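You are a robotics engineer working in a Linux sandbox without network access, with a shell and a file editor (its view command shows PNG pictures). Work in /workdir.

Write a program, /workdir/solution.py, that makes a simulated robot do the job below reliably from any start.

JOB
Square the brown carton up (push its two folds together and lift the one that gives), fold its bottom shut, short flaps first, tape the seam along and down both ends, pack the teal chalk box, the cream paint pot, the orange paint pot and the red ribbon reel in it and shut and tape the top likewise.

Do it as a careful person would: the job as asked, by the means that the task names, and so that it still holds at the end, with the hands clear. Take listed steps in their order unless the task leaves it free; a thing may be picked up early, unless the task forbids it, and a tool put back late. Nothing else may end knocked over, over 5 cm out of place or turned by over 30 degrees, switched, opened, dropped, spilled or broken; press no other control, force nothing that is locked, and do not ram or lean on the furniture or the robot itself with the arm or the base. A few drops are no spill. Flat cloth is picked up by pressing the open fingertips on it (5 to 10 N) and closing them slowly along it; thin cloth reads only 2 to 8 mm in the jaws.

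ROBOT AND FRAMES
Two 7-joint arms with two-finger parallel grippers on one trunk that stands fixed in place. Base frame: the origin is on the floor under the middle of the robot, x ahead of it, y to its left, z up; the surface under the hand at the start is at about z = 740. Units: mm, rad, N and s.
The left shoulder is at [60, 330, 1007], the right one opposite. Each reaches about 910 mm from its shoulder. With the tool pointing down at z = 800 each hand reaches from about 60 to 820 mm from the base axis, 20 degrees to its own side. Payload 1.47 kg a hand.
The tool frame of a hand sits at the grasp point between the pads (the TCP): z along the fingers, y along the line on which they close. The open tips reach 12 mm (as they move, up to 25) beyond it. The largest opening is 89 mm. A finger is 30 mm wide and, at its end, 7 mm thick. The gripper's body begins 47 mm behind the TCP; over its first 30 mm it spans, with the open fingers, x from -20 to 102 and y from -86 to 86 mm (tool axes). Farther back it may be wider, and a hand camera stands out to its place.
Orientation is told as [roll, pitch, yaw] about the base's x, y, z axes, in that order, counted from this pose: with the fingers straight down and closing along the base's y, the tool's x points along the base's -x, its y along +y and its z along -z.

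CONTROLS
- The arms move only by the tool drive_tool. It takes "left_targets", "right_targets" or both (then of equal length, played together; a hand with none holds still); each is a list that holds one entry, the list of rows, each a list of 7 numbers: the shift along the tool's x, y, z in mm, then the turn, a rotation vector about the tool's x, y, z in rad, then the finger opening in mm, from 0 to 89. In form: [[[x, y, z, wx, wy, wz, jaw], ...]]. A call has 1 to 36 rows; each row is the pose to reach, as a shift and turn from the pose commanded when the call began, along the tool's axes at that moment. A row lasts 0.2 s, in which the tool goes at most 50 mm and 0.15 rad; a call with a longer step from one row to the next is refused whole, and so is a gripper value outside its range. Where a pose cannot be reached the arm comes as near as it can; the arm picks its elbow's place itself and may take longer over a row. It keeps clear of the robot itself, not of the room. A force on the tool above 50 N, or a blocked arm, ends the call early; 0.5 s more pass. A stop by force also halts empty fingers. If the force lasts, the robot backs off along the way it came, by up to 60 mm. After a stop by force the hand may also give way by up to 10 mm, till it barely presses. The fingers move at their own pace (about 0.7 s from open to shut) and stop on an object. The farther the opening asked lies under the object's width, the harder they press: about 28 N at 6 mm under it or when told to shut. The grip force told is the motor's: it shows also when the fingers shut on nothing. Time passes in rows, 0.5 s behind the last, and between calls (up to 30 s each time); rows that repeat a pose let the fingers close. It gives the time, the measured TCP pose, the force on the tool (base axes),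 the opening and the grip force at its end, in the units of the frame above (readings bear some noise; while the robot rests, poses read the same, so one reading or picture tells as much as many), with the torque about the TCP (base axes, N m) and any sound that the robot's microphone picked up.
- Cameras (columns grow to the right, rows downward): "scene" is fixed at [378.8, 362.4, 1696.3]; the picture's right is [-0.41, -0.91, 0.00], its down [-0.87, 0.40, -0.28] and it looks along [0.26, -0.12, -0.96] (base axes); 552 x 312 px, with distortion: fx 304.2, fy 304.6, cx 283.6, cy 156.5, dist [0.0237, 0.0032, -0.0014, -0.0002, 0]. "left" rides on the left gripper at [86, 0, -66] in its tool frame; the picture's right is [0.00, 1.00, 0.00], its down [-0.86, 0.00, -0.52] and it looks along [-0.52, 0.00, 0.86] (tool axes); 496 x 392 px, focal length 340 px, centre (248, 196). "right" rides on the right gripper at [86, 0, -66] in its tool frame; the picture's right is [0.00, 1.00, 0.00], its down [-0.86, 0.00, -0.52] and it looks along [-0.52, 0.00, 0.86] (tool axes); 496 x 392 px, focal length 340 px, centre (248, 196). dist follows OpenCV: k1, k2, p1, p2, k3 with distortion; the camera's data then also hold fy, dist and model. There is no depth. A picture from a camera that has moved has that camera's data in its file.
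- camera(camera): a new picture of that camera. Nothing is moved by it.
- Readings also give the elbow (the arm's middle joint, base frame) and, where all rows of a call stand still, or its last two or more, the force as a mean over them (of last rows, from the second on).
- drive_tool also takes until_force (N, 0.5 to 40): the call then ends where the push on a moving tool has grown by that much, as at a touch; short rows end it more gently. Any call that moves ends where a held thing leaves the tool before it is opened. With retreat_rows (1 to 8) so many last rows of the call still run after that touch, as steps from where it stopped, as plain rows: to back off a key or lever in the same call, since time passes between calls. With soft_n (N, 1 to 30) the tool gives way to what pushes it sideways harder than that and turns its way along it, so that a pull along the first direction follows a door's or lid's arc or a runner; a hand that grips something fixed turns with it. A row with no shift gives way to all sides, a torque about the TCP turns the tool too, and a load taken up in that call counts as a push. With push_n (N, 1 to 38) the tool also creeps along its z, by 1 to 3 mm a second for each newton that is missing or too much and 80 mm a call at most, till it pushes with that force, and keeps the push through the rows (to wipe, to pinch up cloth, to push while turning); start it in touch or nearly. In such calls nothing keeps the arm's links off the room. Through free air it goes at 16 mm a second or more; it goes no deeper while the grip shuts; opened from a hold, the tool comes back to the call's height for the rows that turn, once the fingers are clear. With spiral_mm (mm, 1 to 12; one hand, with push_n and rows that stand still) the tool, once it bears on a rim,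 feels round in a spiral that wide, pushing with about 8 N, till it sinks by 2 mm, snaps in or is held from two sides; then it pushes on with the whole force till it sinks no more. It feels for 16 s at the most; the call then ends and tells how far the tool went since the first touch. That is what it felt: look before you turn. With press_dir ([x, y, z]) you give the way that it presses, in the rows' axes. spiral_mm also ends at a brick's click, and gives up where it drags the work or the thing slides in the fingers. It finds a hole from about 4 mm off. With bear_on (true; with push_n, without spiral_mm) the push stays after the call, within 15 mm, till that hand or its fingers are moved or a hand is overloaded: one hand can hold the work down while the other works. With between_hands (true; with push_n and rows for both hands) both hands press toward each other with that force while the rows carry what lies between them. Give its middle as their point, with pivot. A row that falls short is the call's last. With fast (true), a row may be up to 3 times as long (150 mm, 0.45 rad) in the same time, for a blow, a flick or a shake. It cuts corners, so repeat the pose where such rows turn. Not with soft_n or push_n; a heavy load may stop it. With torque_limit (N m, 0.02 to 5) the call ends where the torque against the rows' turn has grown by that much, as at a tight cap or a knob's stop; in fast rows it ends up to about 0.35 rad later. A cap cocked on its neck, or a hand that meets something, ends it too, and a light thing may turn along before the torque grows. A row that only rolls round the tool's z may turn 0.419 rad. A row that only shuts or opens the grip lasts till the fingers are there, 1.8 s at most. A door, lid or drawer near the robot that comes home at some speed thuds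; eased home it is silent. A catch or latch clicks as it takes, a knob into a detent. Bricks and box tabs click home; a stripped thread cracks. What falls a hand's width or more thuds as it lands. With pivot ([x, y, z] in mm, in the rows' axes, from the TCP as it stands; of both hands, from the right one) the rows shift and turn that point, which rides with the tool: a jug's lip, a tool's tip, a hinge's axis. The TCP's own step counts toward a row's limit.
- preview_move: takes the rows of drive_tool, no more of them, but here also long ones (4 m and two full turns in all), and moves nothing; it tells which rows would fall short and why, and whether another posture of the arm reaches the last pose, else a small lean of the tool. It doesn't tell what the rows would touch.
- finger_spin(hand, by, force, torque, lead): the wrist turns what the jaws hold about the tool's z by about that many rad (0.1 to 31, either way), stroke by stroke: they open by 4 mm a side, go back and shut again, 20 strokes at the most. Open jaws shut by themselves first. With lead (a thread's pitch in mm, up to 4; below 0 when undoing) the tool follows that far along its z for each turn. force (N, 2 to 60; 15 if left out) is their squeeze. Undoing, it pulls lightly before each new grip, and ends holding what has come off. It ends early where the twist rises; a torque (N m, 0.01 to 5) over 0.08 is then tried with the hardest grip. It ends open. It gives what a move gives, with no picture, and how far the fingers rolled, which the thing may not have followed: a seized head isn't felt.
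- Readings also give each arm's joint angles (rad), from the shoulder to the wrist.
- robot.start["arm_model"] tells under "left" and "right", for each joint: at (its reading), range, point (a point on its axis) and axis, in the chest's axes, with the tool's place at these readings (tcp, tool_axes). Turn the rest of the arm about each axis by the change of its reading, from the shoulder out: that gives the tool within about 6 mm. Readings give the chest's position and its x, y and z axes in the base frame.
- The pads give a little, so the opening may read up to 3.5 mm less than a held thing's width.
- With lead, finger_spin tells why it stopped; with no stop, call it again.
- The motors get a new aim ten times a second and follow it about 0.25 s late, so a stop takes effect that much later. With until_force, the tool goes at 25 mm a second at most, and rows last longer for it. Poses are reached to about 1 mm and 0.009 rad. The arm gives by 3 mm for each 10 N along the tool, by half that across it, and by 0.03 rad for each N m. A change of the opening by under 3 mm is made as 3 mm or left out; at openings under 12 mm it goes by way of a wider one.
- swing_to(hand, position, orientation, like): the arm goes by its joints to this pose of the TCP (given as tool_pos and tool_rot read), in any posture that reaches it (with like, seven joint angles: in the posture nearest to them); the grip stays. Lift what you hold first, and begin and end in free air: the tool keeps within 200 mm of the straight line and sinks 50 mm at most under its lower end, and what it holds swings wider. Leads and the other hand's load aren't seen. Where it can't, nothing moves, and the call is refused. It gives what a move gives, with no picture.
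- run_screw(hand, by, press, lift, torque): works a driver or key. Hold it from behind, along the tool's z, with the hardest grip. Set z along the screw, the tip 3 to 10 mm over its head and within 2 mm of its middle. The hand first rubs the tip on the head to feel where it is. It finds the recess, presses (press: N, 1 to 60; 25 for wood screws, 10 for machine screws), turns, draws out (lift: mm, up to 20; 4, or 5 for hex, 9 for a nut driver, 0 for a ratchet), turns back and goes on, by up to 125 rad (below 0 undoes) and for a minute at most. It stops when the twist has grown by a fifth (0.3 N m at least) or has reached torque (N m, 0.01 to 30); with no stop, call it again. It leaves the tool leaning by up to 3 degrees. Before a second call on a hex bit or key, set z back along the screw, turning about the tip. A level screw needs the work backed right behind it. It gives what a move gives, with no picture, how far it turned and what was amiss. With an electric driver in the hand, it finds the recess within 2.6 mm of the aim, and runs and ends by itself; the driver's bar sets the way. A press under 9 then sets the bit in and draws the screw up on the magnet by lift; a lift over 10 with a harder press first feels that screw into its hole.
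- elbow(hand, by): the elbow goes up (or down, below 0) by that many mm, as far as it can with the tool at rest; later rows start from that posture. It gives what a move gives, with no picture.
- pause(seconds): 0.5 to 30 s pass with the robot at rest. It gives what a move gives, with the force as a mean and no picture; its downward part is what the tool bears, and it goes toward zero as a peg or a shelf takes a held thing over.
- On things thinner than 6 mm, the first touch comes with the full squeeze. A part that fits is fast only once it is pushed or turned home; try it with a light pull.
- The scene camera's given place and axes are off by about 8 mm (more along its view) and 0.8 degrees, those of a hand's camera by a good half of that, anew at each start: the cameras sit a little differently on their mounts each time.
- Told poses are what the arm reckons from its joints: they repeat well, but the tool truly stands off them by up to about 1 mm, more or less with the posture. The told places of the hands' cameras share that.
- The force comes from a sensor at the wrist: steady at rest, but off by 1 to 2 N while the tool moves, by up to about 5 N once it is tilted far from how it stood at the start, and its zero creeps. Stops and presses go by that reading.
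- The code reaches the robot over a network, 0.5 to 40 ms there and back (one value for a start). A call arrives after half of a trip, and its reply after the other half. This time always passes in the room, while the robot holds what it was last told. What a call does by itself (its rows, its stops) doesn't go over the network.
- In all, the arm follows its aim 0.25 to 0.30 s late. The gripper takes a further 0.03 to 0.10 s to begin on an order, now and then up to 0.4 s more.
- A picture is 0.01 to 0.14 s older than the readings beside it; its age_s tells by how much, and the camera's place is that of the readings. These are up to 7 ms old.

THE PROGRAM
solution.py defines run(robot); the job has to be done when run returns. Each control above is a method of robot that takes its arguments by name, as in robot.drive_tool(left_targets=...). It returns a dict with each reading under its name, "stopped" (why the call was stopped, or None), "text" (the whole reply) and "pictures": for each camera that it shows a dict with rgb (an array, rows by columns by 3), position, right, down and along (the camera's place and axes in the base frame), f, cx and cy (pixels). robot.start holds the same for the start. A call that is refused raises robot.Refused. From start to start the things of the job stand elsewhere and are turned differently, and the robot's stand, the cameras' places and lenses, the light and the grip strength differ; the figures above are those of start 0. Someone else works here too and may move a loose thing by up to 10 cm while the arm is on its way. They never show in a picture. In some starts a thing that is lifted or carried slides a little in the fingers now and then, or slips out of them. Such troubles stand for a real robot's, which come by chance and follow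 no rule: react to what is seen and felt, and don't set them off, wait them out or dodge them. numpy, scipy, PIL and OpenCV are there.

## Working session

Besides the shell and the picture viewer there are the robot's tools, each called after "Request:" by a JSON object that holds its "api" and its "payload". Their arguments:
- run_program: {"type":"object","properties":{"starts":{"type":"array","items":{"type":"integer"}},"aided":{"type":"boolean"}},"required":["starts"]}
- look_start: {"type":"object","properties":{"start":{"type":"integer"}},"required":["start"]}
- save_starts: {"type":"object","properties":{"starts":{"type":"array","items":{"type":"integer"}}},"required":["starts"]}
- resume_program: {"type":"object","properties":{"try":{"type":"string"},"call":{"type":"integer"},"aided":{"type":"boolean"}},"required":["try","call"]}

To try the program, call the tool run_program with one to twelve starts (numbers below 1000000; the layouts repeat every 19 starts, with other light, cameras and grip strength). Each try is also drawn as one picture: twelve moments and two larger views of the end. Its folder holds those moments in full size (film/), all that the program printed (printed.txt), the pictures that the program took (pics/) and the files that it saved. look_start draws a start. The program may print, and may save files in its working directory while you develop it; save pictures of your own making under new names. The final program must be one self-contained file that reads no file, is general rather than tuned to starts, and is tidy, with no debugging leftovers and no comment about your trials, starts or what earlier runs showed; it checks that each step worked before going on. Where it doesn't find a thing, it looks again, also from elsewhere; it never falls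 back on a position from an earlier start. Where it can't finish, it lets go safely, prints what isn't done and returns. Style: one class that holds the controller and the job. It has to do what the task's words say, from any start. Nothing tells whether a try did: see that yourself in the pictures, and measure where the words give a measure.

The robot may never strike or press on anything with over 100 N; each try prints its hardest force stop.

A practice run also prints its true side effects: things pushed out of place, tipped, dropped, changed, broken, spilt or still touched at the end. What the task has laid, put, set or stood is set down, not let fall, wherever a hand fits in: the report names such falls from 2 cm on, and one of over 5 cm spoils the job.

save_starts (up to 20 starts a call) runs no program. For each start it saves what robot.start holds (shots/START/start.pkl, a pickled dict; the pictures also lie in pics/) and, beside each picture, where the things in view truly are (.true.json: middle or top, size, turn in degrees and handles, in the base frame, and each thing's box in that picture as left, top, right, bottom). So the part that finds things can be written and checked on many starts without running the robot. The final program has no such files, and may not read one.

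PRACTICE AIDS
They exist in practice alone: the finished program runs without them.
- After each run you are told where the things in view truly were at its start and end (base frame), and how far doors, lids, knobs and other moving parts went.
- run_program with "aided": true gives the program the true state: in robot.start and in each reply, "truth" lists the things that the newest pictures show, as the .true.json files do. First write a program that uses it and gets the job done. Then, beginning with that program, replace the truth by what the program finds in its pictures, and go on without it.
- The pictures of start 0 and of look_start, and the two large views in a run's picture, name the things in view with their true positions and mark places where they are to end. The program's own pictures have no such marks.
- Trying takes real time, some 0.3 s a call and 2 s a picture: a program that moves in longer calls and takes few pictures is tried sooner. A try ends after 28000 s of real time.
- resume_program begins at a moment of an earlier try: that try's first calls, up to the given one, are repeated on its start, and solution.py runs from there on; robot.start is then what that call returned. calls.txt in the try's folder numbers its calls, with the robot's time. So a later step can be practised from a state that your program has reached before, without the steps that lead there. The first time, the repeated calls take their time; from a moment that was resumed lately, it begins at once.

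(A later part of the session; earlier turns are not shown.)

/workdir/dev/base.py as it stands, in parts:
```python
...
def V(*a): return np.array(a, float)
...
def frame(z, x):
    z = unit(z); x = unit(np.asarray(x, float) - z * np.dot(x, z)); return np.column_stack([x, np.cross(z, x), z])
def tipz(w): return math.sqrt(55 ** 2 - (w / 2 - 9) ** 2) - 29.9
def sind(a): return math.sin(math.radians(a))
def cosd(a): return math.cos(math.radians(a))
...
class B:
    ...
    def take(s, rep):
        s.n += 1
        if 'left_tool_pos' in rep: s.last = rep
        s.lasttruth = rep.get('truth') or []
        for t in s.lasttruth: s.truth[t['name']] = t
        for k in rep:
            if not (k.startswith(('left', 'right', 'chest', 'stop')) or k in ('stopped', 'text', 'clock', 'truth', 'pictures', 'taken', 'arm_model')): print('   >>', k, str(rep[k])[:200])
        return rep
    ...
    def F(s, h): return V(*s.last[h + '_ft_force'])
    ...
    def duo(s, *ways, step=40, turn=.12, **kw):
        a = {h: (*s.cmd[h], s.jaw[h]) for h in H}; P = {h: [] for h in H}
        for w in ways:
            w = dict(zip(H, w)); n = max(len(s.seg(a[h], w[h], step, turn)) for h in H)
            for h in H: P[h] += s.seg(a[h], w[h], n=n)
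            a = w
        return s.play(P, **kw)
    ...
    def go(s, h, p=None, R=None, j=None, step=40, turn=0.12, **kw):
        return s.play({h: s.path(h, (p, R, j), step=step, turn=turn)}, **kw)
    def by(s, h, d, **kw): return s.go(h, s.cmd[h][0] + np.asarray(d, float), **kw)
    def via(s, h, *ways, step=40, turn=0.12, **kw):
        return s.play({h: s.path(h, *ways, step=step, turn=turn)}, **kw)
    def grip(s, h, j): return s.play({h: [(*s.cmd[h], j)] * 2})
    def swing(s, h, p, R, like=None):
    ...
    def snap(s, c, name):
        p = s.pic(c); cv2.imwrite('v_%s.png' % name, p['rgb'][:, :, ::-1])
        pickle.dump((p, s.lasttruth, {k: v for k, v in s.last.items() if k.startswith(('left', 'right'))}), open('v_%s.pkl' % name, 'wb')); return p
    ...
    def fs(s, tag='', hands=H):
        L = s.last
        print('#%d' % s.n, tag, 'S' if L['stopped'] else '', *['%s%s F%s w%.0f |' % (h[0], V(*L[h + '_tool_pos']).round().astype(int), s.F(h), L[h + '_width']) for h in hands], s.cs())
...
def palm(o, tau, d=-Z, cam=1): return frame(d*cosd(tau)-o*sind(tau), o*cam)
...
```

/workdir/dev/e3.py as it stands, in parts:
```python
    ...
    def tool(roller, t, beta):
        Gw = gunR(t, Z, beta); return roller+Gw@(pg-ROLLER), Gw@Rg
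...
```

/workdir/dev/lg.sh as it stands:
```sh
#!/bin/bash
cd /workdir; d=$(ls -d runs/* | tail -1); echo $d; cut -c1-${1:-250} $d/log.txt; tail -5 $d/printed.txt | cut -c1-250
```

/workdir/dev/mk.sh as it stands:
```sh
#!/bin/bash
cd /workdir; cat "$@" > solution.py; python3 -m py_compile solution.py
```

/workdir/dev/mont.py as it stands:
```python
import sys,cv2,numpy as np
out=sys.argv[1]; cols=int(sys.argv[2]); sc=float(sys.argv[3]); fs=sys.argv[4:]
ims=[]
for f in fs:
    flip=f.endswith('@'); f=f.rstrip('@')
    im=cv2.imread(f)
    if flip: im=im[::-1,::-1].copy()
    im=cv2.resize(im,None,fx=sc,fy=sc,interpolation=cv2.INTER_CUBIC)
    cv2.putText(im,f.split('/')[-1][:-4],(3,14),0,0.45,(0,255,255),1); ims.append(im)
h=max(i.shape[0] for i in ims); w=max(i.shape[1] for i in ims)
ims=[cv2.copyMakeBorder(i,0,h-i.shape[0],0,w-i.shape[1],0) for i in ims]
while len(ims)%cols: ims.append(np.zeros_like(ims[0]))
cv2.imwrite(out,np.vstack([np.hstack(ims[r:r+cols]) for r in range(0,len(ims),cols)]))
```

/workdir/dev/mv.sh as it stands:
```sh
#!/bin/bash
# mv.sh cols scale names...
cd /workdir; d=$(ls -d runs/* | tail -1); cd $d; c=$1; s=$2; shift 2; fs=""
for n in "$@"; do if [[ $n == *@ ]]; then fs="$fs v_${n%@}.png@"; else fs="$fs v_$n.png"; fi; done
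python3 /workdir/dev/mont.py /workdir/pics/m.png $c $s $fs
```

View /workdir/pics/m.png

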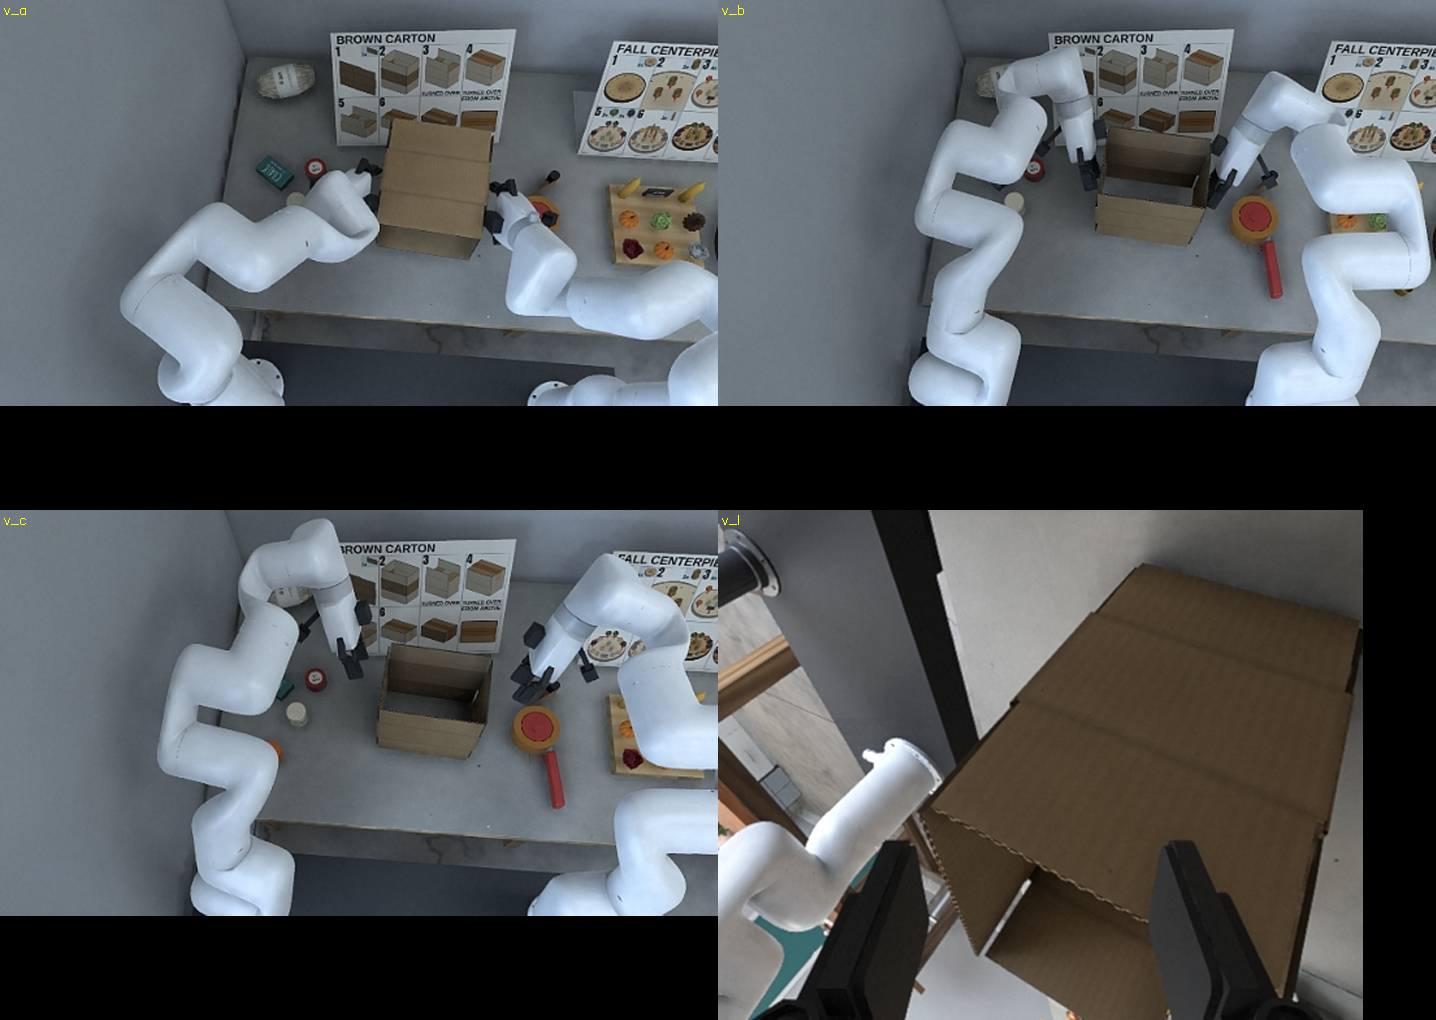

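```bash
cd /workdir
wc -l runs/018_start1/calls.txt; tail -2 runs/018_start1/calls.txt; cat > dev/e8.py <<'E'
def flap(hinge, o, al, rho, tau, w=60, off=0):
    R = palm(o,tau); f = Z*cosd(al)-o*sind(al); n = o*cosd(al)+Z*sind(al)
    tip = hinge+f*rho+n*(3.5+off+15*abs(R[:,0]@n))
    return (tip-R[:,2]*tipz(w),R,w)
def run(robot):
    b = B(robot); b.jaw={h:60 for h in H}; b.snap('scene','0')
    t = b.truth['brown carton']
    u = V(cosd(t['yaw']), sind(t['yaw']), 0); v = np.cross(Z,u)
    c = V(*t['centre'])+v*76.75
    S=lambda al,rho,tau,off=0,dz=0: tuple(flap(c+o*110+Z*(44.5+dz),o,al,rho,tau,off=off) for o in (-u,u))
    b.duo(S(0,55,20,10,40),S(0,55,20,10)); b.fs('ready')
    for al in (15,30,45,60,75,90,105,120,135):
        b.duo(S(al-7.5,55-al/15,20-al/15),S(al,55-al/15,20-al/15),step=8); b.fs(al)
    b.snap('scene','a')
    for al in (120,105,90,75,60):
        b.duo(S(al,50,12),step=8); b.fs(al)
    b.duo(S(60,50,20,0,60)); b.fs('off'); b.snap('scene','b'); b.snap('left','l'); b.take(robot.pause(seconds=10)); b.fs()
E
dev/mk.sh dev/base.py dev/e8.py
```

```text
45 runs/018_start1/calls.txt
44 83.2 s camera
45 83.3 s camera
```

Request:
{"api": "resume_program", "payload": {"try": "018_start1", "call": 45, "aided": true}}

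```text
start 1: the program ran to its end; ended at 114 s after 21 calls; force stops 0; side effects: none; picture: runs/019_start1/film.png
truly, at the start (base frame, mm): brown carton middle [499.0, 70.0, 742.0], turned -95.0 degrees; teal chalk box middle [579.0, 355.0, 752.0], turned 55.0 degrees; brown carton inside top [457.0, 73.0, 819.0], turned -95.0 degrees; cream paint pot middle [490.0, 285.0, 767.0], turned 79.0 degrees; orange paint pot middle [388.0, 333.0, 767.0], turned 154.0 degrees; red ribbon reel middle [592.0, 251.0, 755.0], turned 109.0 degrees; brown carton back wall middle [487.0, -80.0, 751.0], turned to 178.0 degrees (shut 90.0, open 0.0); brown carton back bottom flap middle [401.0, -73.0, 751.0], turned to 0.0 degrees (shut 90.0, open 0.0); brown carton back top flap middle [573.0, -87.0, 751.0], turned to 0.0 degrees (shut 90.0, open 0.0); brown carton front bottom flap middle [413.0, 76.0, 742.0], turned to -0.0 degrees (shut 90.0, open 0.0); brown carton left wall middle [502.0, 105.0, 748.0], turned to 2.0 degrees (shut 90.0, open 0.0); brown carton left bottom flap middle [420.0, 111.0, 748.0], turned to 0.0 degrees (shut 90.0, open 0.0); brown carton front top flap middle [585.0, 63.0, 742.0], turned to -0.0 degrees (shut 90.0, open 0.0); red tape gun middle [459.0, -300.0, 769.0], turned 14.0 degrees; brown carton left top flap middle [584.0, 98.0, 748.0], turned to 0.0 degrees (shut 90.0, open 0.0); carton leaflet middle [784.0, 4.0, 873.0], turned -85.0 degrees
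truly, at the end (base frame, mm): brown carton middle [422.0, -20.0, 864.0], turned -95.0 degrees; teal chalk box middle [579.0, 355.0, 752.0], turned 55.0 degrees; brown carton inside top [499.0, -26.0, 906.0], turned -95.0 degrees; orange paint pot middle [388.0, 333.0, 767.0], turned 154.0 degrees; red ribbon reel middle [592.0, 251.0, 755.0], turned 109.0 degrees; brown carton left bottom flap middle [505.0, 51.0, 927.0], turned to 61.4 degrees (shut 90.0, open 0.0); brown carton right bottom flap middle [493.0, -104.0, 923.0], turned to 66.8 degrees (shut 90.0, open 0.0); brown carton front bottom flap middle [421.0, -20.0, 950.0], turned to -1.5 degrees (shut 90.0, open 0.0); brown carton back bottom flap middle [576.0, -34.0, 950.0], turned to -1.5 degrees (shut 90.0, open 0.0); brown carton right wall middle [490.0, -139.0, 864.0], turned to 89.4 degrees (shut 90.0, open 0.0); brown carton left wall middle [508.0, 84.0, 864.0], turned to 89.4 degrees (shut 90.0, open 0.0); brown carton back wall middle [575.0, -34.0, 864.0], turned to 90.6 degrees (shut 90.0, open 0.0); brown carton front top flap middle [423.0, -20.0, 778.0], turned to 0.5 degrees (shut 90.0, open 0.0); brown carton back top flap middle [575.0, -34.0, 778.0], turned to 1.0 degrees (shut 90.0, open 0.0); red tape gun middle [455.0, -306.0, 769.0], turned 7.0 degrees; carton leaflet middle [784.0, 4.0, 873.0], turned -85.0 degrees
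truly, parts that move: brown carton back wall turns from 90 (shut) to 0 (open) degrees: 178 at the start, 90.1 to 178 on the way, 90.6 at the end; brown carton back bottom flap turns from 90 (shut) to 0 (open) degrees: 0 at the start, -2.5 to 0 on the way, -1.5 at the end; brown carton back top flap turns from 90 (shut) to 0 (open) degrees: 0 at the start, 0 to 1.2 on the way, 1 at the end; brown carton front bottom flap turns from 90 (shut) to 0 (open) degrees: -0 at the start, -2 to -0 on the way, -1.5 at the end; brown carton left wall turns from 90 (shut) to 0 (open) degrees: 2 at the start, 2 to 89.9 on the way, 89.4 at the end; brown carton left bottom flap turns from 90 (shut) to 0 (open) degrees: 0 at the start, 0 to 118.6 on the way, 61.4 at the end; brown carton front top flap turns from 90 (shut) to 0 (open) degrees: -0 at the start, -0 to 0.5 on the way, 0.5 at the end; brown carton left top flap turns from 90 (shut) to 0 (open) degrees: 0 at the start, 0 to 0 on the way, 0 at the end
```

```bash
cd /workdir; dev/lg.sh; dev/mv.sh 3 1 a b l
```

```text
runs/019_start1
#2 ready  l[512 111 984] F[0.4 0.  0.1] w60 | r[ 486 -178  983] F[ 0.  -0.2  0. ] w58 | C[422 -26 864] y-95 t90 lB=1.5 lW=89.5 rB=1.5 rW=89.5
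#3 15  l[510  87 985] F[ 0.6  3.9 -0.2] w60 | r[ 489 -152  985] F[ 0.2 -4.5 -0.8] w59 | C[422 -26 866] y-95 t90 lB=13.8 lW=89.6 rB=13.3 rW=89.6
#4 30  l[508  71 982] F[ 0.7  4.4 -0.1] w60 | r[ 490 -136  981] F[-0.5 -4.7  0.1] w59 | C[420 -22 866] y-95 t91 lB=31.4 lW=89.7 rB=25.2 rW=89.7
#5 45  l[507  55 974] F[0.  3.3 0.9] w60 | r[ 491 -121  973] F[ 0.4 -4.8  0.8] w59 | C[422 -20 864] y-94 t90 lB=46.9 lW=89.5 rB=38.9 rW=89.5
#6 60  l[506  43 962] F[1.5 2.8 1.8] w60 | r[ 493 -109  962] F[-0.4 -3.4  2.1] w59 | C[423 -20 864] y-94 t90 bT=1 lB=60 lW=89.4 rB=54.2 rW=89.4
#7 75  l[505  35 947] F[0.9 2.  2.3] w60 | r[ 493 -100  948] F[ 0.3 -1.7  3.1] w59 | C[422 -20 864] y-94 t90 lB=73.5 lW=89.4 rB=70 rW=89.4
#8 90  l[506  33 941] F[-0.4  3.3  6. ] w60 | r[494 -98 941] F[ 0.3 -0.5  6. ] w60 | C[423 -20 864] y-94 t90 bT=1.2 lB=80.6 lW=89.3 rB=76.8 rW=89.3
#9 105  l[504  32 930] F[-0.3  1.   3.9] w60 | r[494 -96 931] F[1.3 1.4 5.1] w59 | C[422 -20 864] y-94 t90 bB=-2.5 fB=-1.6 lB=94.7 lW=89.3 rB=95.4 rW=89.3
#10 120  l[504  33 922] F[0.2 0.1 4.8] w60 | r[494 -98 921] F[-0.2  1.2  5.1] w59 | C[422 -20 864] y-94 t90 bB=-2.4 fB=-1.5 lB=105.9 lW=89.3 rB=113.3 rW=89.3
#11 135  l[504  35 912] F[-0.7 -0.7  5.3] w60 | r[ 494 -102  912] F[0.8 0.7 5.7] w59 | C[422 -20 864] y-94 t90 bB=-2.4 fB=-2 lB=118.6 lW=89.3 rB=130.6 rW=89.3
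#13 120  l[504  31 917] F[-1.  -0.2  2.6] w60 | r[494 -96 917] F[ 0.8 -0.6  2.8] w59 | C[422 -20 864] y-94 t90 bB=-2.2 fB=-1.6 lB=110.5 lW=89.4 rB=117.5 rW=89.4
#14 105  l[505  30 928] F[-0.6 -1.7  1.6] w60 | r[493 -96 926] F[0.  1.5 1.9] w59 | C[423 -20 864] y-95 t90 bB=-2 bT=1 fB=-1.5 lB=98 lW=89.6 rB=103.2 rW=89.6
#15 90  l[505  32 938] F[-0.4 -0.4  1.4] w60 | r[493 -98 936] F[-0.4  0.4  0.9] w59 | C[423 -20 864] y-95 t90 bB=-1.5 bT=1 fB=-1.5 lB=85 lW=89.6 rB=86.2 rW=89.6
#16 75  l[504  34 947] F[0.5 0.  0.5] w60 | r[ 493 -100  946] F[ 0.1 -0.7 -0.3] w59 | C[422 -20 864] y-95 t90 bB=-1.5 bT=1 fB=-1.5 lB=74.7 lW=89.5 rB=72.8 rW=89.5
#17 60  l[505  42 962] F[ 0.1 -0.1  0.2] w60 | r[ 492 -108  960] F[ 0.3 -0.3 -0.6] w58 | C[422 -20 864] y-95 t90 bB=-1.5 bT=1 fB=-1.5 lB=61.4 lW=89.5 rB=66.8 rW=89.5
#18 off  l[ 505   44 1018] F[ 0.2 -0.2 -0.2] w60 | r[ 492 -111 1019] F[ 0.2 -0.5 -0.6] w58 | C[422 -20 864] y-95 t90 bB=-1.5 bT=1 fB=-1.5 lB=61.4 lW=89.4 rB=66.8 rW=89.4
#21   l[ 505   44 1018] F[ 0.4 -0.3  0. ] w60 | r[ 492 -110 1019] F[ 0.  -0.5 -0.4] w58 | C[422 -20 864] y-95 t90 bB=-1.5 bT=1 fB=-1.5 lB=61.4 lW=89.4 rB=66.8 rW=89.4
```

View /workdir/pics/m.png

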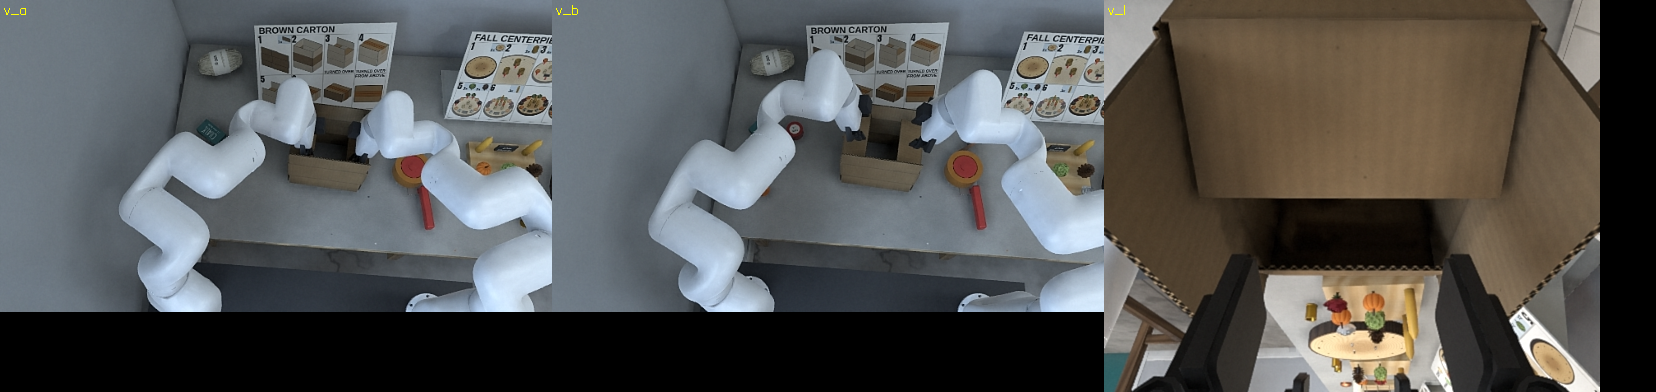

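```bash
cd /workdir
cat >> dev/base.py <<'E'
def poke(P, n, R, w):
    tip = P + n*(15*abs(R[:,0]@n) + (w/2+5)*abs(R[:,1]@n))
    return (tip-R[:,2]*tipz(w),R,w)
def flap(hinge, o, al, rho, R, w, off=0):
    f = Z*cosd(al)-o*sind(al); n = o*cosd(al)+Z*sind(al)
    return poke(hinge+f*rho+n*(3.5+off), n, R, w)
E
tail -1 runs/019_start1/calls.txt; cat > dev/e9.py <<'E'
def run(robot):
    b = B(robot); b.jaw={h:60 for h in H}; b.snap('scene','0')
    t = b.truth['brown carton']
    u = V(cosd(t['yaw']), sind(t['yaw']), 0); v = np.cross(Z,u)
    c = V(*t['centre'])+v*76.75
    Rl=frame(-Z+u*.3-v*.25,-u); Rr=frame(-Z-u*.3+v*.25,u)
    S=lambda al,rho,off=0,dz=0: (flap(c+v*75+Z*(48+dz),v,al,rho,Rl,0,off),flap(c-v*75+Z*(48+dz),-v,al,rho,Rr,0,off))
    b.duo(S(0,55,15,70),S(0,55,15)); b.fs('ready')
    for al in (5,10,15,20,30,45,60,75,90):
        r=b.duo(S(al-2,55),S(al,55),step=4); b.fs(al)
        if np.linalg.norm(b.F('left'))>28: break
    b.snap('scene','a')
    for al in (70,50,35,20):
        b.duo(S(al,55),step=8); b.fs(al)
    b.duo(S(20,55,10,60)); b.fs('off'); b.snap('scene','b'); b.snap('left','l')
E
dev/mk.sh dev/base.py dev/e9.py
```

```text
66 114.5 s pause
```

Request:
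{"api": "resume_program", "payload": {"try": "019_start1", "call": 66, "aided": true}}

```text
start 1: the program ran to its end; ended at 130 s after 14 calls; force stops 3, the hardest at 65 N; side effects: kit carton back bottom is still touched; kit carton front bottom is still touched; picture: runs/020_start1/film.png
truly, at the start (base frame, mm): brown carton middle [499.0, 70.0, 742.0], turned -95.0 degrees; teal chalk box middle [579.0, 355.0, 752.0], turned 55.0 degrees; brown carton inside top [457.0, 73.0, 819.0], turned -95.0 degrees; cream paint pot middle [490.0, 285.0, 767.0], turned 79.0 degrees; orange paint pot middle [388.0, 333.0, 767.0], turned 154.0 degrees; red ribbon reel middle [592.0, 251.0, 755.0], turned 109.0 degrees; brown carton back wall middle [487.0, -80.0, 751.0], turned to 178.0 degrees (shut 90.0, open 0.0); brown carton back bottom flap middle [401.0, -73.0, 751.0], turned to 0.0 degrees (shut 90.0, open 0.0); brown carton back top flap middle [573.0, -87.0, 751.0], turned to 0.0 degrees (shut 90.0, open 0.0); brown carton front bottom flap middle [413.0, 76.0, 742.0], turned to -0.0 degrees (shut 90.0, open 0.0); brown carton left wall middle [502.0, 105.0, 748.0], turned to 2.0 degrees (shut 90.0, open 0.0); brown carton left bottom flap middle [420.0, 111.0, 748.0], turned to 0.0 degrees (shut 90.0, open 0.0); brown carton front top flap middle [585.0, 63.0, 742.0], turned to -0.0 degrees (shut 90.0, open 0.0); red tape gun middle [459.0, -300.0, 769.0], turned 14.0 degrees; brown carton left top flap middle [584.0, 98.0, 748.0], turned to 0.0 degrees (shut 90.0, open 0.0); carton leaflet middle [784.0, 4.0, 873.0], turned -85.0 degrees
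truly, at the end (base frame, mm): brown carton middle [422.0, -18.0, 912.0], turned -95.0 degrees; brown carton inside top [498.0, -25.0, 955.0], turned -95.0 degrees; cream paint pot middle [490.0, 285.0, 767.0], turned 79.0 degrees; orange paint pot middle [388.0, 333.0, 767.0], turned 154.0 degrees; brown carton front bottom flap middle [425.0, -18.0, 998.0], turned to 5.2 degrees (shut 90.0, open 0.0); brown carton back bottom flap middle [570.0, -33.0, 1000.0], turned to 6.1 degrees (shut 90.0, open 0.0); brown carton left bottom flap middle [505.0, 52.0, 975.0], turned to 62.2 degrees (shut 90.0, open 0.0); brown carton right bottom flap middle [491.0, -102.0, 972.0], turned to 66.9 degrees (shut 90.0, open 0.0); brown carton back wall middle [575.0, -33.0, 914.0], turned to 90.3 degrees (shut 90.0, open 0.0); brown carton left wall middle [509.0, 86.0, 913.0], turned to 89.7 degrees (shut 90.0, open 0.0); brown carton right wall middle [489.0, -137.0, 913.0], turned to 89.7 degrees (shut 90.0, open 0.0); brown carton back top flap middle [577.0, -33.0, 827.0], turned to -1.4 degrees (shut 90.0, open 0.0); brown carton front top flap middle [424.0, -18.0, 826.0], turned to 0.8 degrees (shut 90.0, open 0.0); brown carton left top flap middle [510.0, 86.0, 831.0], turned to 0.0 degrees (shut 90.0, open 0.0); brown carton right top flap middle [489.0, -137.0, 830.0], turned to -0.0 degrees (shut 90.0, open 0.0); carton leaflet middle [784.0, 4.0, 873.0], turned -85.0 degrees
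truly, parts that move: brown carton back wall turns from 90 (shut) to 0 (open) degrees: 178 at the start, 90.3 to 178 on the way, 90.3 at the end; brown carton back bottom flap turns from 90 (shut) to 0 (open) degrees: 0 at the start, -2.5 to 6.3 on the way, 6.1 at the end; brown carton back top flap turns from 90 (shut) to 0 (open) degrees: 0 at the start, -1.5 to 2.8 on the way, -1.4 at the end; brown carton front bottom flap turns from 90 (shut) to 0 (open) degrees: -0 at the start, -2 to 5.5 on the way, 5.2 at the end; brown carton left wall turns from 90 (shut) to 0 (open) degrees: 2 at the start, 2 to 89.7 on the way, 89.7 at the end; brown carton left bottom flap turns from 90 (shut) to 0 (open) degrees: 0 at the start, 0 to 118.6 on the way, 62.2 at the end; brown carton front top flap turns from 90 (shut) to 0 (open) degrees: -0 at the start, -1.4 to 3.9 on the way, 0.8 at the end; brown carton left top flap turns from 90 (shut) to 0 (open) degrees: 0 at the start, 0 to 0 on the way, 0 at the end
```

```bash
cd /workdir; dev/lg.sh; dev/mv.sh 3 1 a b l
```

```text
runs/020_start1
   OFF left [-9.7  7.1 66.3] 0.022 q [0.415, 0.934, 0.094, 0.414, 0.293, 1.878, 2.068] ['left hand out of reach, approached as far as the arm can: row 4 (row 4: the arm is stretched; short by 13.0 mm and 0.017 rad)']
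   OFF right [-0.3  0.5 69.7] 0.003 q [0.368, -0.393, 0.319, 2.267, 0.204, 0.885, 2.211] ['left hand out of reach, approached as far as the arm can: row 4 (row 4: the arm is stretched; short by 13.0 mm and 0.017 rad)']
#2 ready  l[ 594  -22 1056] F[-0.2 -0.6  0. ] w0 | r[ 393  -24 1059] F[ 0.  -0.6  0. ] w0 | C[422 -20 864] y-95 t90 bB=-1.5 bT=1 fB=-1.5 lB=61.4 lW=89.4 rB=66.8 rW=89.4
#3 5  l[ 588  -26 1002] F[ 4.5  1.6 14.7] w0 | r[ 413  -26 1002] F[-6.2 -4.2 15.6] w0 | C[424 -18 864] y-95 t90 bB=3.5 bT=2.2 fB=3 lB=61.4 lW=88.5 rB=66.8 rW=88.5
#4 10  l[ 585  -24 1002] F[ 8.7  1.  13. ] w0 | r[ 416  -26 1001] F[-9.4 -5.9 15.9] w0 | C[425 -18 864] y-95 t90 bB=6.1 bT=2.6 fB=5.1 fT=-1.2 lB=61.5 lW=89.6 rB=67 rW=89.6
#5 15  l[ 585  -24 1002] F[18.8 -3.  12.2] w0 | r[ 417  -26 1002] F[-20.5  -8.4  19.5] w0 | C[425 -18 864] y-95 t90 bB=6.2 bT=2.8 fB=5.4 fT=-1.4 lB=61.6 lW=89.7 rB=67 rW=89.7
#6 20  l[ 584  -21 1002] F[27.6 -4.5 11.2] w0 | r[ 418  -25 1002] F[-28.6  -7.2  21.5] w0 | C[425 -17 864] y-95 t90 bB=6.2 bT=2.6 fB=5.5 fT=-1.4 lB=61.7 lW=89.7 rB=67 rW=89.7
STOP stopped in row 3 (right hand): the force on the tool passed its limit at 65 N (t
#8 70 S l[ 587  -16 1002] F[2.7 0.5 0.4] w0 | r[ 420  -23 1002] F[-2.5 -1.6  1.7] w0 | C[427 -16 864] y-93 t90 bB=6 bT=1.6 fB=5 lB=61.8 lW=89.6 rB=66.8 rW=89.6
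STOP stopped in row 5 (right hand): the force on the tool passed its limit at 61 N (t
#9 50 S l[ 587  -10 1003] F[ 3.1 -0.1  1.3] w0 | r[ 423  -22 1002] F[-2.6 -2.1  1.6] w4 | C[429 -15 864] y-91 t90 bB=6 fB=5.1 fT=1.1 lB=61.9 lW=89.7 rB=66.8 rW=89.7
STOP stopped in row 5 (right hand): the force on the tool passed its limit at 62 N (t
#10 35 S l[ 587   -9 1003] F[3.1 0.2 0.4] w0 | r[ 423  -22 1002] F[-2.2 -1.   1.5] w3 | C[429 -15 864] y-91 t90 bB=6 fB=5.1 fT=1.1 lB=62 lW=89.7 rB=66.8 rW=89.7
#11 20  l[ 585  -11 1002] F[22.5 12.3 12.8] w0 | r[ 421  -22 1002] F[-20.9  -2.8  21.1] w2 | C[426 -15 864] y-91 t90 bB=6.3 bT=-1.5 fB=5.5 fT=3.9 lB=62.1 lW=89.7 rB=66.9 rW=89.7
#12 off  l[ 581  -25 1052] F[ 6.1  0.2 -0.7] w0 | r[ 415  -25 1051] F[-6.6 -1.1 -0.5] w2 | C[422 -18 912] y-95 t89 bB=6.1 bT=-1.4 fB=5.2 lB=62.2 lW=89.7 rB=66.9 rW=89.7
```

View /workdir/pics/m.png

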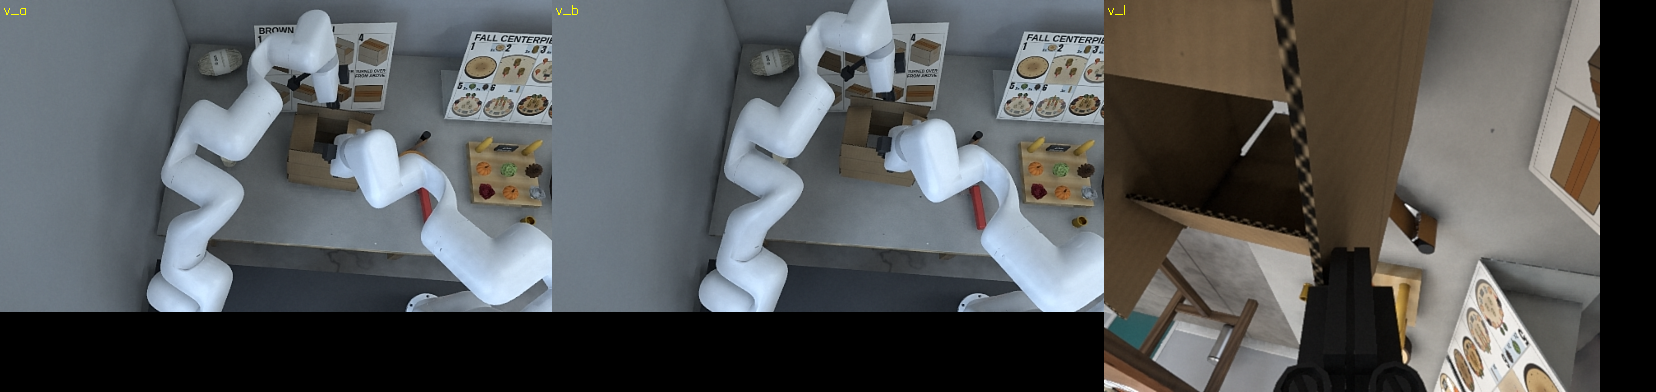

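```bash
cd /workdir
cat > dev/e10.py <<'E'
def box(b):
    T={t['name']:t for t in b.lasttruth}; t=T['brown carton']
    u = V(cosd(t['yaw']), sind(t['yaw']), 0); v = np.cross(Z,u)
    return V(*t['centre'])+v*76.75,u,v
def run(robot):
    b = B(robot); b.jaw={h:60 for h in H}; b.snap('scene','0')
    c,u,v=box(b); yaw=b.truth['brown carton']['yaw']
    b.go('left',V(450,300,1100))
    def G(c,yaw,dz=0,j=30):
        u=V(cosd(yaw),sind(yaw),0); v=np.cross(Z,u)
        return c-v*76.75+Z*(124+dz), frame(-Z,u), j
    b.via('right',G(c,yaw,60),G(c,yaw,0),step=25); b.grip('right',0); b.fs('grip',['right'])
    c2=V(470,20,c[2])
    b.via('right',*[G(c+(c2-c)*k/8,yaw+(-15-yaw)*k/8,0,0) for k in range(1,9)],step=15,turn=.08); b.fs('turned',['right'])
    b.grip('right',30); b.by('right',Z*60); b.by('right',V(0,-120,0)); b.snap('scene','a'); b.fs()
    c,u,v=box(b)
    RA=frame(-Z*cosd(22)-v*sind(22),-v)
    A=lambda h,x=12: (c+v*x+Z*(48+h)-RA@V(-15,0,tipz(89)),RA,89)
    b.swing('left',*A(130)[:2]); b.go('left',*A(45,0)); b.snap('left','l0'); b.snap('scene','b'); b.fs('over')
    for h,x in ((30,10),(15,25),(0,35),(-8,35)):
        b.go('left',*A(h,x),step=5); b.fs(h)
    RB=palm(-v,30)
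    F=lambda al,rho=62,off=0,dz=0: flap(c-v*75+u*0+Z*(48+dz),-v,al,rho,RB,40,off)
    b.via('right',F(0,off=25,dz=40),F(0,off=12)); b.fs('ready')
    for al in (5,15,25,40,55,70,90):
        b.via('right',F(al-5),F(al),step=5); b.fs(al)
        if np.linalg.norm(b.F('right'))>15: break
    b.snap('scene','c')
E
dev/mk.sh dev/base.py dev/e10.py
```

```text
(no output)
```

Request:
{"api": "resume_program", "payload": {"try": "019_start1", "call": 66, "aided": true}}

```text
start 1: the program ran to its end; ended at 153 s after 26 calls; force stops 0; side effects: kit carton left bottom is still touched; kit carton back bottom is still touched; kit carton right bottom is still touched; kit carton front bottom is still touched; picture: runs/021_start1/film.png
truly, at the start (base frame, mm): brown carton middle [499.0, 70.0, 742.0], turned -95.0 degrees; teal chalk box middle [579.0, 355.0, 752.0], turned 55.0 degrees; brown carton inside top [457.0, 73.0, 819.0], turned -95.0 degrees; cream paint pot middle [490.0, 285.0, 767.0], turned 79.0 degrees; orange paint pot middle [388.0, 333.0, 767.0], turned 154.0 degrees; red ribbon reel middle [592.0, 251.0, 755.0], turned 109.0 degrees; brown carton back wall middle [487.0, -80.0, 751.0], turned to 178.0 degrees (shut 90.0, open 0.0); brown carton back bottom flap middle [401.0, -73.0, 751.0], turned to 0.0 degrees (shut 90.0, open 0.0); brown carton back top flap middle [573.0, -87.0, 751.0], turned to 0.0 degrees (shut 90.0, open 0.0); brown carton front bottom flap middle [413.0, 76.0, 742.0], turned to -0.0 degrees (shut 90.0, open 0.0); brown carton left wall middle [502.0, 105.0, 748.0], turned to 2.0 degrees (shut 90.0, open 0.0); brown carton left bottom flap middle [420.0, 111.0, 748.0], turned to 0.0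 degrees (shut 90.0, open 0.0); brown carton front top flap middle [585.0, 63.0, 742.0], turned to -0.0 degrees (shut 90.0, open 0.0); red tape gun middle [459.0, -300.0, 769.0], turned 14.0 degrees; brown carton left top flap middle [584.0, 98.0, 748.0], turned to 0.0 degrees (shut 90.0, open 0.0); carton leaflet middle [784.0, 4.0, 873.0], turned -85.0 degrees
truly, at the end (base frame, mm): brown carton middle [464.0, -37.0, 864.0], turned -15.0 degrees; teal chalk box middle [579.0, 355.0, 752.0], turned 55.0 degrees; brown carton inside top [485.0, 37.0, 906.0], turned -15.0 degrees; brown carton front bottom flap middle [474.0, -3.0, 927.0], turned to 67.0 degrees (shut 90.0, open 0.0); brown carton left bottom flap middle [415.0, 56.0, 906.0], turned to 93.5 degrees (shut 90.0, open 0.0); brown carton back bottom flap middle [507.0, 108.0, 950.0], turned to 3.6 degrees (shut 90.0, open 0.0); brown carton right bottom flap middle [557.0, 18.0, 906.0], turned to 92.9 degrees (shut 90.0, open 0.0); brown carton back wall middle [508.0, 110.0, 863.0], turned to 91.2 degrees (shut 90.0, open 0.0); brown carton left wall middle [378.0, 66.0, 864.0], turned to 88.8 degrees (shut 90.0, open 0.0); brown carton right wall middle [594.0, 7.0, 864.0], turned to 88.8 degrees (shut 90.0, open 0.0); brown carton back top flap middle [506.0, 104.0, 777.0], turned to 8.4 degrees (shut 90.0, open 0.0); brown carton front top flap middle [464.0, -38.0, 778.0], turned to 0.0 degrees (shut 90.0, open 0.0); brown carton left top flap middle [378.0, 66.0, 781.0], turned to 0.0 degrees (shut 90.0, open 0.0); carton leaflet middle [784.0, 4.0, 873.0], turned -85.0 degrees; red tape gun middle [455.0, -306.0, 769.0], turned 7.0 degrees
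truly, parts that move: brown carton back wall turns from 90 (shut) to 0 (open) degrees: 178 at the start, 90.6 to 178 on the way, 91.2 at the end; brown carton back bottom flap turns from 90 (shut) to 0 (open) degrees: 0 at the start, -1.5 to 4.3 on the way, 3.6 at the end; brown carton back top flap turns from 90 (shut) to 0 (open) degrees: 0 at the start, 0 to 8.4 on the way, 8.4 at the end; brown carton front bottom flap turns from 90 (shut) to 0 (open) degrees: -0 at the start, -1.5 to 67 on the way, 67 at the end; brown carton left wall turns from 90 (shut) to 0 (open) degrees: 2 at the start, 2 to 89.4 on the way, 88.8 at the end; brown carton left bottom flap turns from 90 (shut) to 0 (open) degrees: 0 at the start, 0 to 93.5 on the way, 93.5 at the end; brown carton front top flap turns from 90 (shut) to 0 (open) degrees: -0 at the start, -0 to 1.2 on the way, 0 at the end; brown carton left top flap turns from 90 (shut) to 0 (open) degrees: 0 at the start, 0 to 0 on the way, 0 at the end
```

```bash
cd /workdir; dev/lg.sh; dev/mv.sh 2 1.2 a b c l0
```

```text
runs/021_start1
#4 grip  r[422 -19 988] F[ 0.2  0.  -0.3] w4 | C[422 -20 864] y-95 t90 bB=-1.5 bT=1 lB=61.4 lW=89.3 rB=66.8 rW=89.3
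#5 turned  r[451 -54 988] F[ 0.2 -0.1 -0.2] w4 | C[452 -54 864] y-15 t90 bB=-1.5 lB=61.4 lW=87 rB=66.7 rW=87
#9   l[ 450  300 1101] F[ 0.1 -0.1 -0.3] w60 | r[ 450 -174 1048] F[-0.3  0.3 -0.2] w30 | C[451 -54 864] y-15 t90 bB=-1.5 lB=61.4 lW=87 rB=66.7 rW=87
#13 over  l[468  11 974] F[ 0.2 -0.4  0. ] w89 | r[ 450 -174 1048] F[-0.2  0.   0. ] w30 | C[451 -54 864] y-15 t90 bB=-1.5 lB=61.4 lW=87 rB=66.7 rW=87
#14 30  l[471  20 959] F[-0.3 -0.4  0.6] w89 | r[ 450 -174 1048] F[ 0.   0.  -0.1] w30 | C[451 -54 864] y-15 t90 bB=-1.5 lB=62.4 lW=87 rB=66.7 rW=87
#15 15  l[474  35 944] F[-0.9 -0.9  2.3] w89 | r[ 450 -174 1048] F[-0.2  0.   0.1] w30 | C[458 -48 864] y-14 t90 bB=-1.5 bT=1.8 lB=72.5 lW=87.2 rB=76.6 rW=87.2
#16 0  l[478  45 930] F[-0.1 -1.3  2.8] w89 | r[ 450 -174 1048] F[-0.1  0.  -0.1] w30 | C[460 -45 864] y-15 t90 bB=-1.5 bT=2.2 lB=86.9 lW=88 rB=88 rW=88
#17 -8  l[478  45 925] F[-2.3  0.4  8.5] w89 | r[ 450 -174 1048] F[-0.1 -0.1  0. ] w30 | C[461 -45 864] y-15 t90 bB=-1.3 bT=2.2 lB=92 lW=88.4 rB=91.5 rW=88.4
#18 ready  l[478  45 925] F[-1.8  0.1  8.3] w89 | r[441 -91 995] F[ 0.4 -0.2 -0.6] w40 | C[461 -46 864] y-15 t90 bT=2.1 lB=92.3 lW=88.5 rB=91.8 rW=88.5
#19 5  l[478  45 925] F[-1.2 -0.2  8.3] w89 | r[446 -73 996] F[ 0.1 -0.7 -0.4] w40 | C[461 -46 864] y-15 t90 bT=2.1 lB=92.3 lW=88.5 rB=91.8 rW=88.5
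#20 15  l[478  46 925] F[-1.6  1.5  8.7] w89 | r[449 -62 996] F[-0.6 -2.3  0.1] w40 | C[461 -45 865] y-15 t90 bT=2.1 fB=5.2 lB=92.6 lW=88.5 rB=92 rW=88.5
#21 25  l[479  47 924] F[-1.1  2.5  7.7] w89 | r[452 -50 996] F[-1.5 -4.6  2. ] w40 | C[462 -40 865] y-15 t90 bB=2.6 bT=5.8 fB=11 lB=92.7 lW=88.4 rB=92 rW=88.4
#22 40  l[479  47 924] F[-0.5  2.8  7.2] w89 | r[458 -32 989] F[-1.1 -3.6  5.2] w40 | C[464 -38 864] y-15 t90 bB=4.3 bT=8.1 fB=25.3 lB=92.5 lW=88.8 rB=91.8 rW=88.8
#23 55  l[479  46 924] F[-0.8  1.9  7.5] w89 | r[462 -17 977] F[ 0.2 -2.6  4.9] w40 | C[464 -38 864] y-15 t90 bB=4.3 bT=7.8 fB=41.9 lB=92.4 lW=88.8 rB=91.8 rW=88.8
#24 70  l[478  45 924] F[-0.2  0.2  7.3] w89 | r[464  -9 965] F[ 0.9 -1.2  6. ] w40 | C[464 -39 864] y-15 t90 bB=4.3 bT=7.2 fB=55 fT=1.2 lB=92.4 lW=88.8 rB=91.8 rW=88.8
#25 90  l[480  48 923] F[0.4 4.2 6. ] w89 | r[466  -3 956] F[-4.7 -5.1 16.4] w41 | C[464 -37 864] y-15 t90 bB=3.6 bT=8.4 fB=67 lB=93.5 lW=88.8 rB=92.9 rW=88.8
```

View /workdir/pics/m.png

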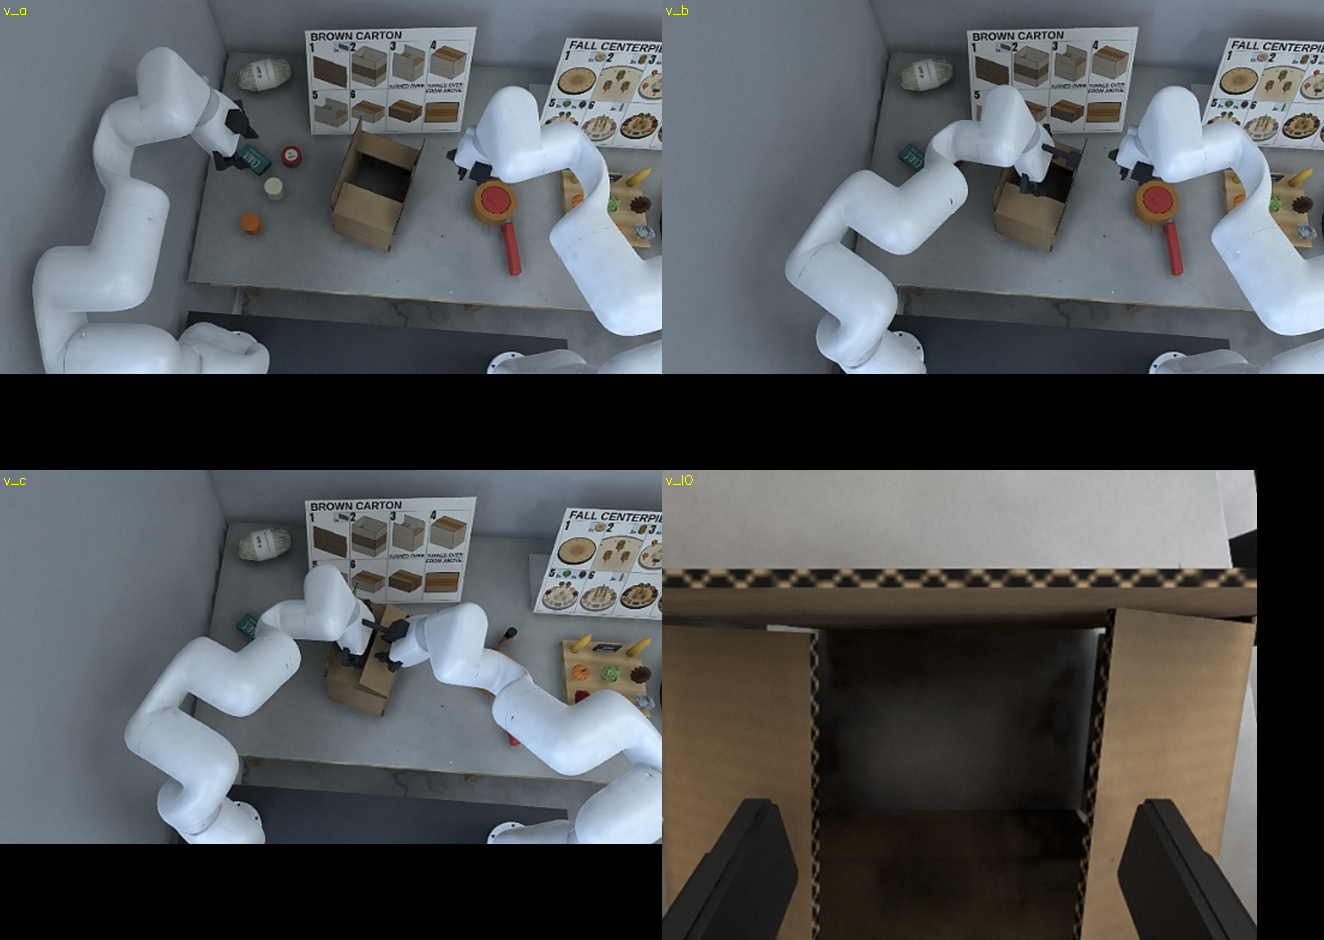

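```bash
cd /workdir; grep -n "" runs/021_start1/calls.txt | sed -n 72,80p; cat > dev/e11.py <<'E'
def box(b):
    T={t['name']:t for t in b.lasttruth}; t=T['brown carton']
    u = V(cosd(t['yaw']), sind(t['yaw']), 0); v = np.cross(Z,u)
    return V(*t['centre'])+v*76.75,u,v
def run(robot):
    b = B(robot); b.snap('scene','0')
    c,u,v=box(b)
    RA=frame(-Z*cosd(17)-v*sind(17),-v)
    A=lambda h,x=42: (c+v*x+Z*(48+h)-RA@V(-15,0,tipz(89)),RA,89)
    b.swing('left',*A(130)[:2]); b.go('left',*A(45)); b.fs('over')
    b.go('left',*A(-6),step=5); b.fs('hold')
    RB=palm(-v,30)
    F=lambda al,rho=60,off=0,dz=0: flap(c-v*75-u*72+Z*(48+dz),-v,al,rho,RB,0,off)
    b.via('right',F(0,off=25,dz=40),F(0,off=12)); b.fs('ready')
    for al in (15,30,45,62):
        b.via('right',F(al-7),F(al),step=5); b.fs(al)
        if np.linalg.norm(b.F('right'))>15: return
    b.snap('scene','a')
    b.via('left',A(25),A(120,60),step=15); b.fs('A off')
    b.via('right',F(75),F(90),step=5); b.fs(90); b.by('right',-Z*2); b.fs()
    c,u,v=box(b)
    RL=frame(-Z*cosd(30)-v*sind(30),u)
    G=lambda al,rho=62,off=0,dz=0: flap(c+v*75-u*72+Z*(48+dz),v,al,rho,RL,0,off)
    b.via('left',G(0,off=25,dz=60),G(0,off=12)); b.fs('ready')
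    for al in (15,30,45,60,75,90):
        b.via('left',G(al-7),G(al),step=5); b.fs(al)
        if np.linalg.norm(b.F('left'))>15: return
    b.by('left',-Z*2); b.fs(); b.snap('scene','b')
    b.duo((G(70),F(70)),(G(45),F(45)),(G(30,off=10),F(30,off=10)),(G(30,off=30,dz=60),F(30,off=30,dz=60)),step=10); b.fs('free'); b.take(robot.pause(seconds=10)); b.fs()
    b.snap('scene','c'); b.snap('left','l')
E
dev/mk.sh dev/base.py dev/e11.py
```

```text
72:72 126.4 s drive_tool
73:73 127.4 s drive_tool
74:74 128.7 s drive_tool
75:75 128.8 s camera
76:76 132.8 s swing_to
77:77 133.9 s drive_tool
78:78 134.0 s camera
79:79 134.0 s camera
80:80 135.3 s drive_tool
```

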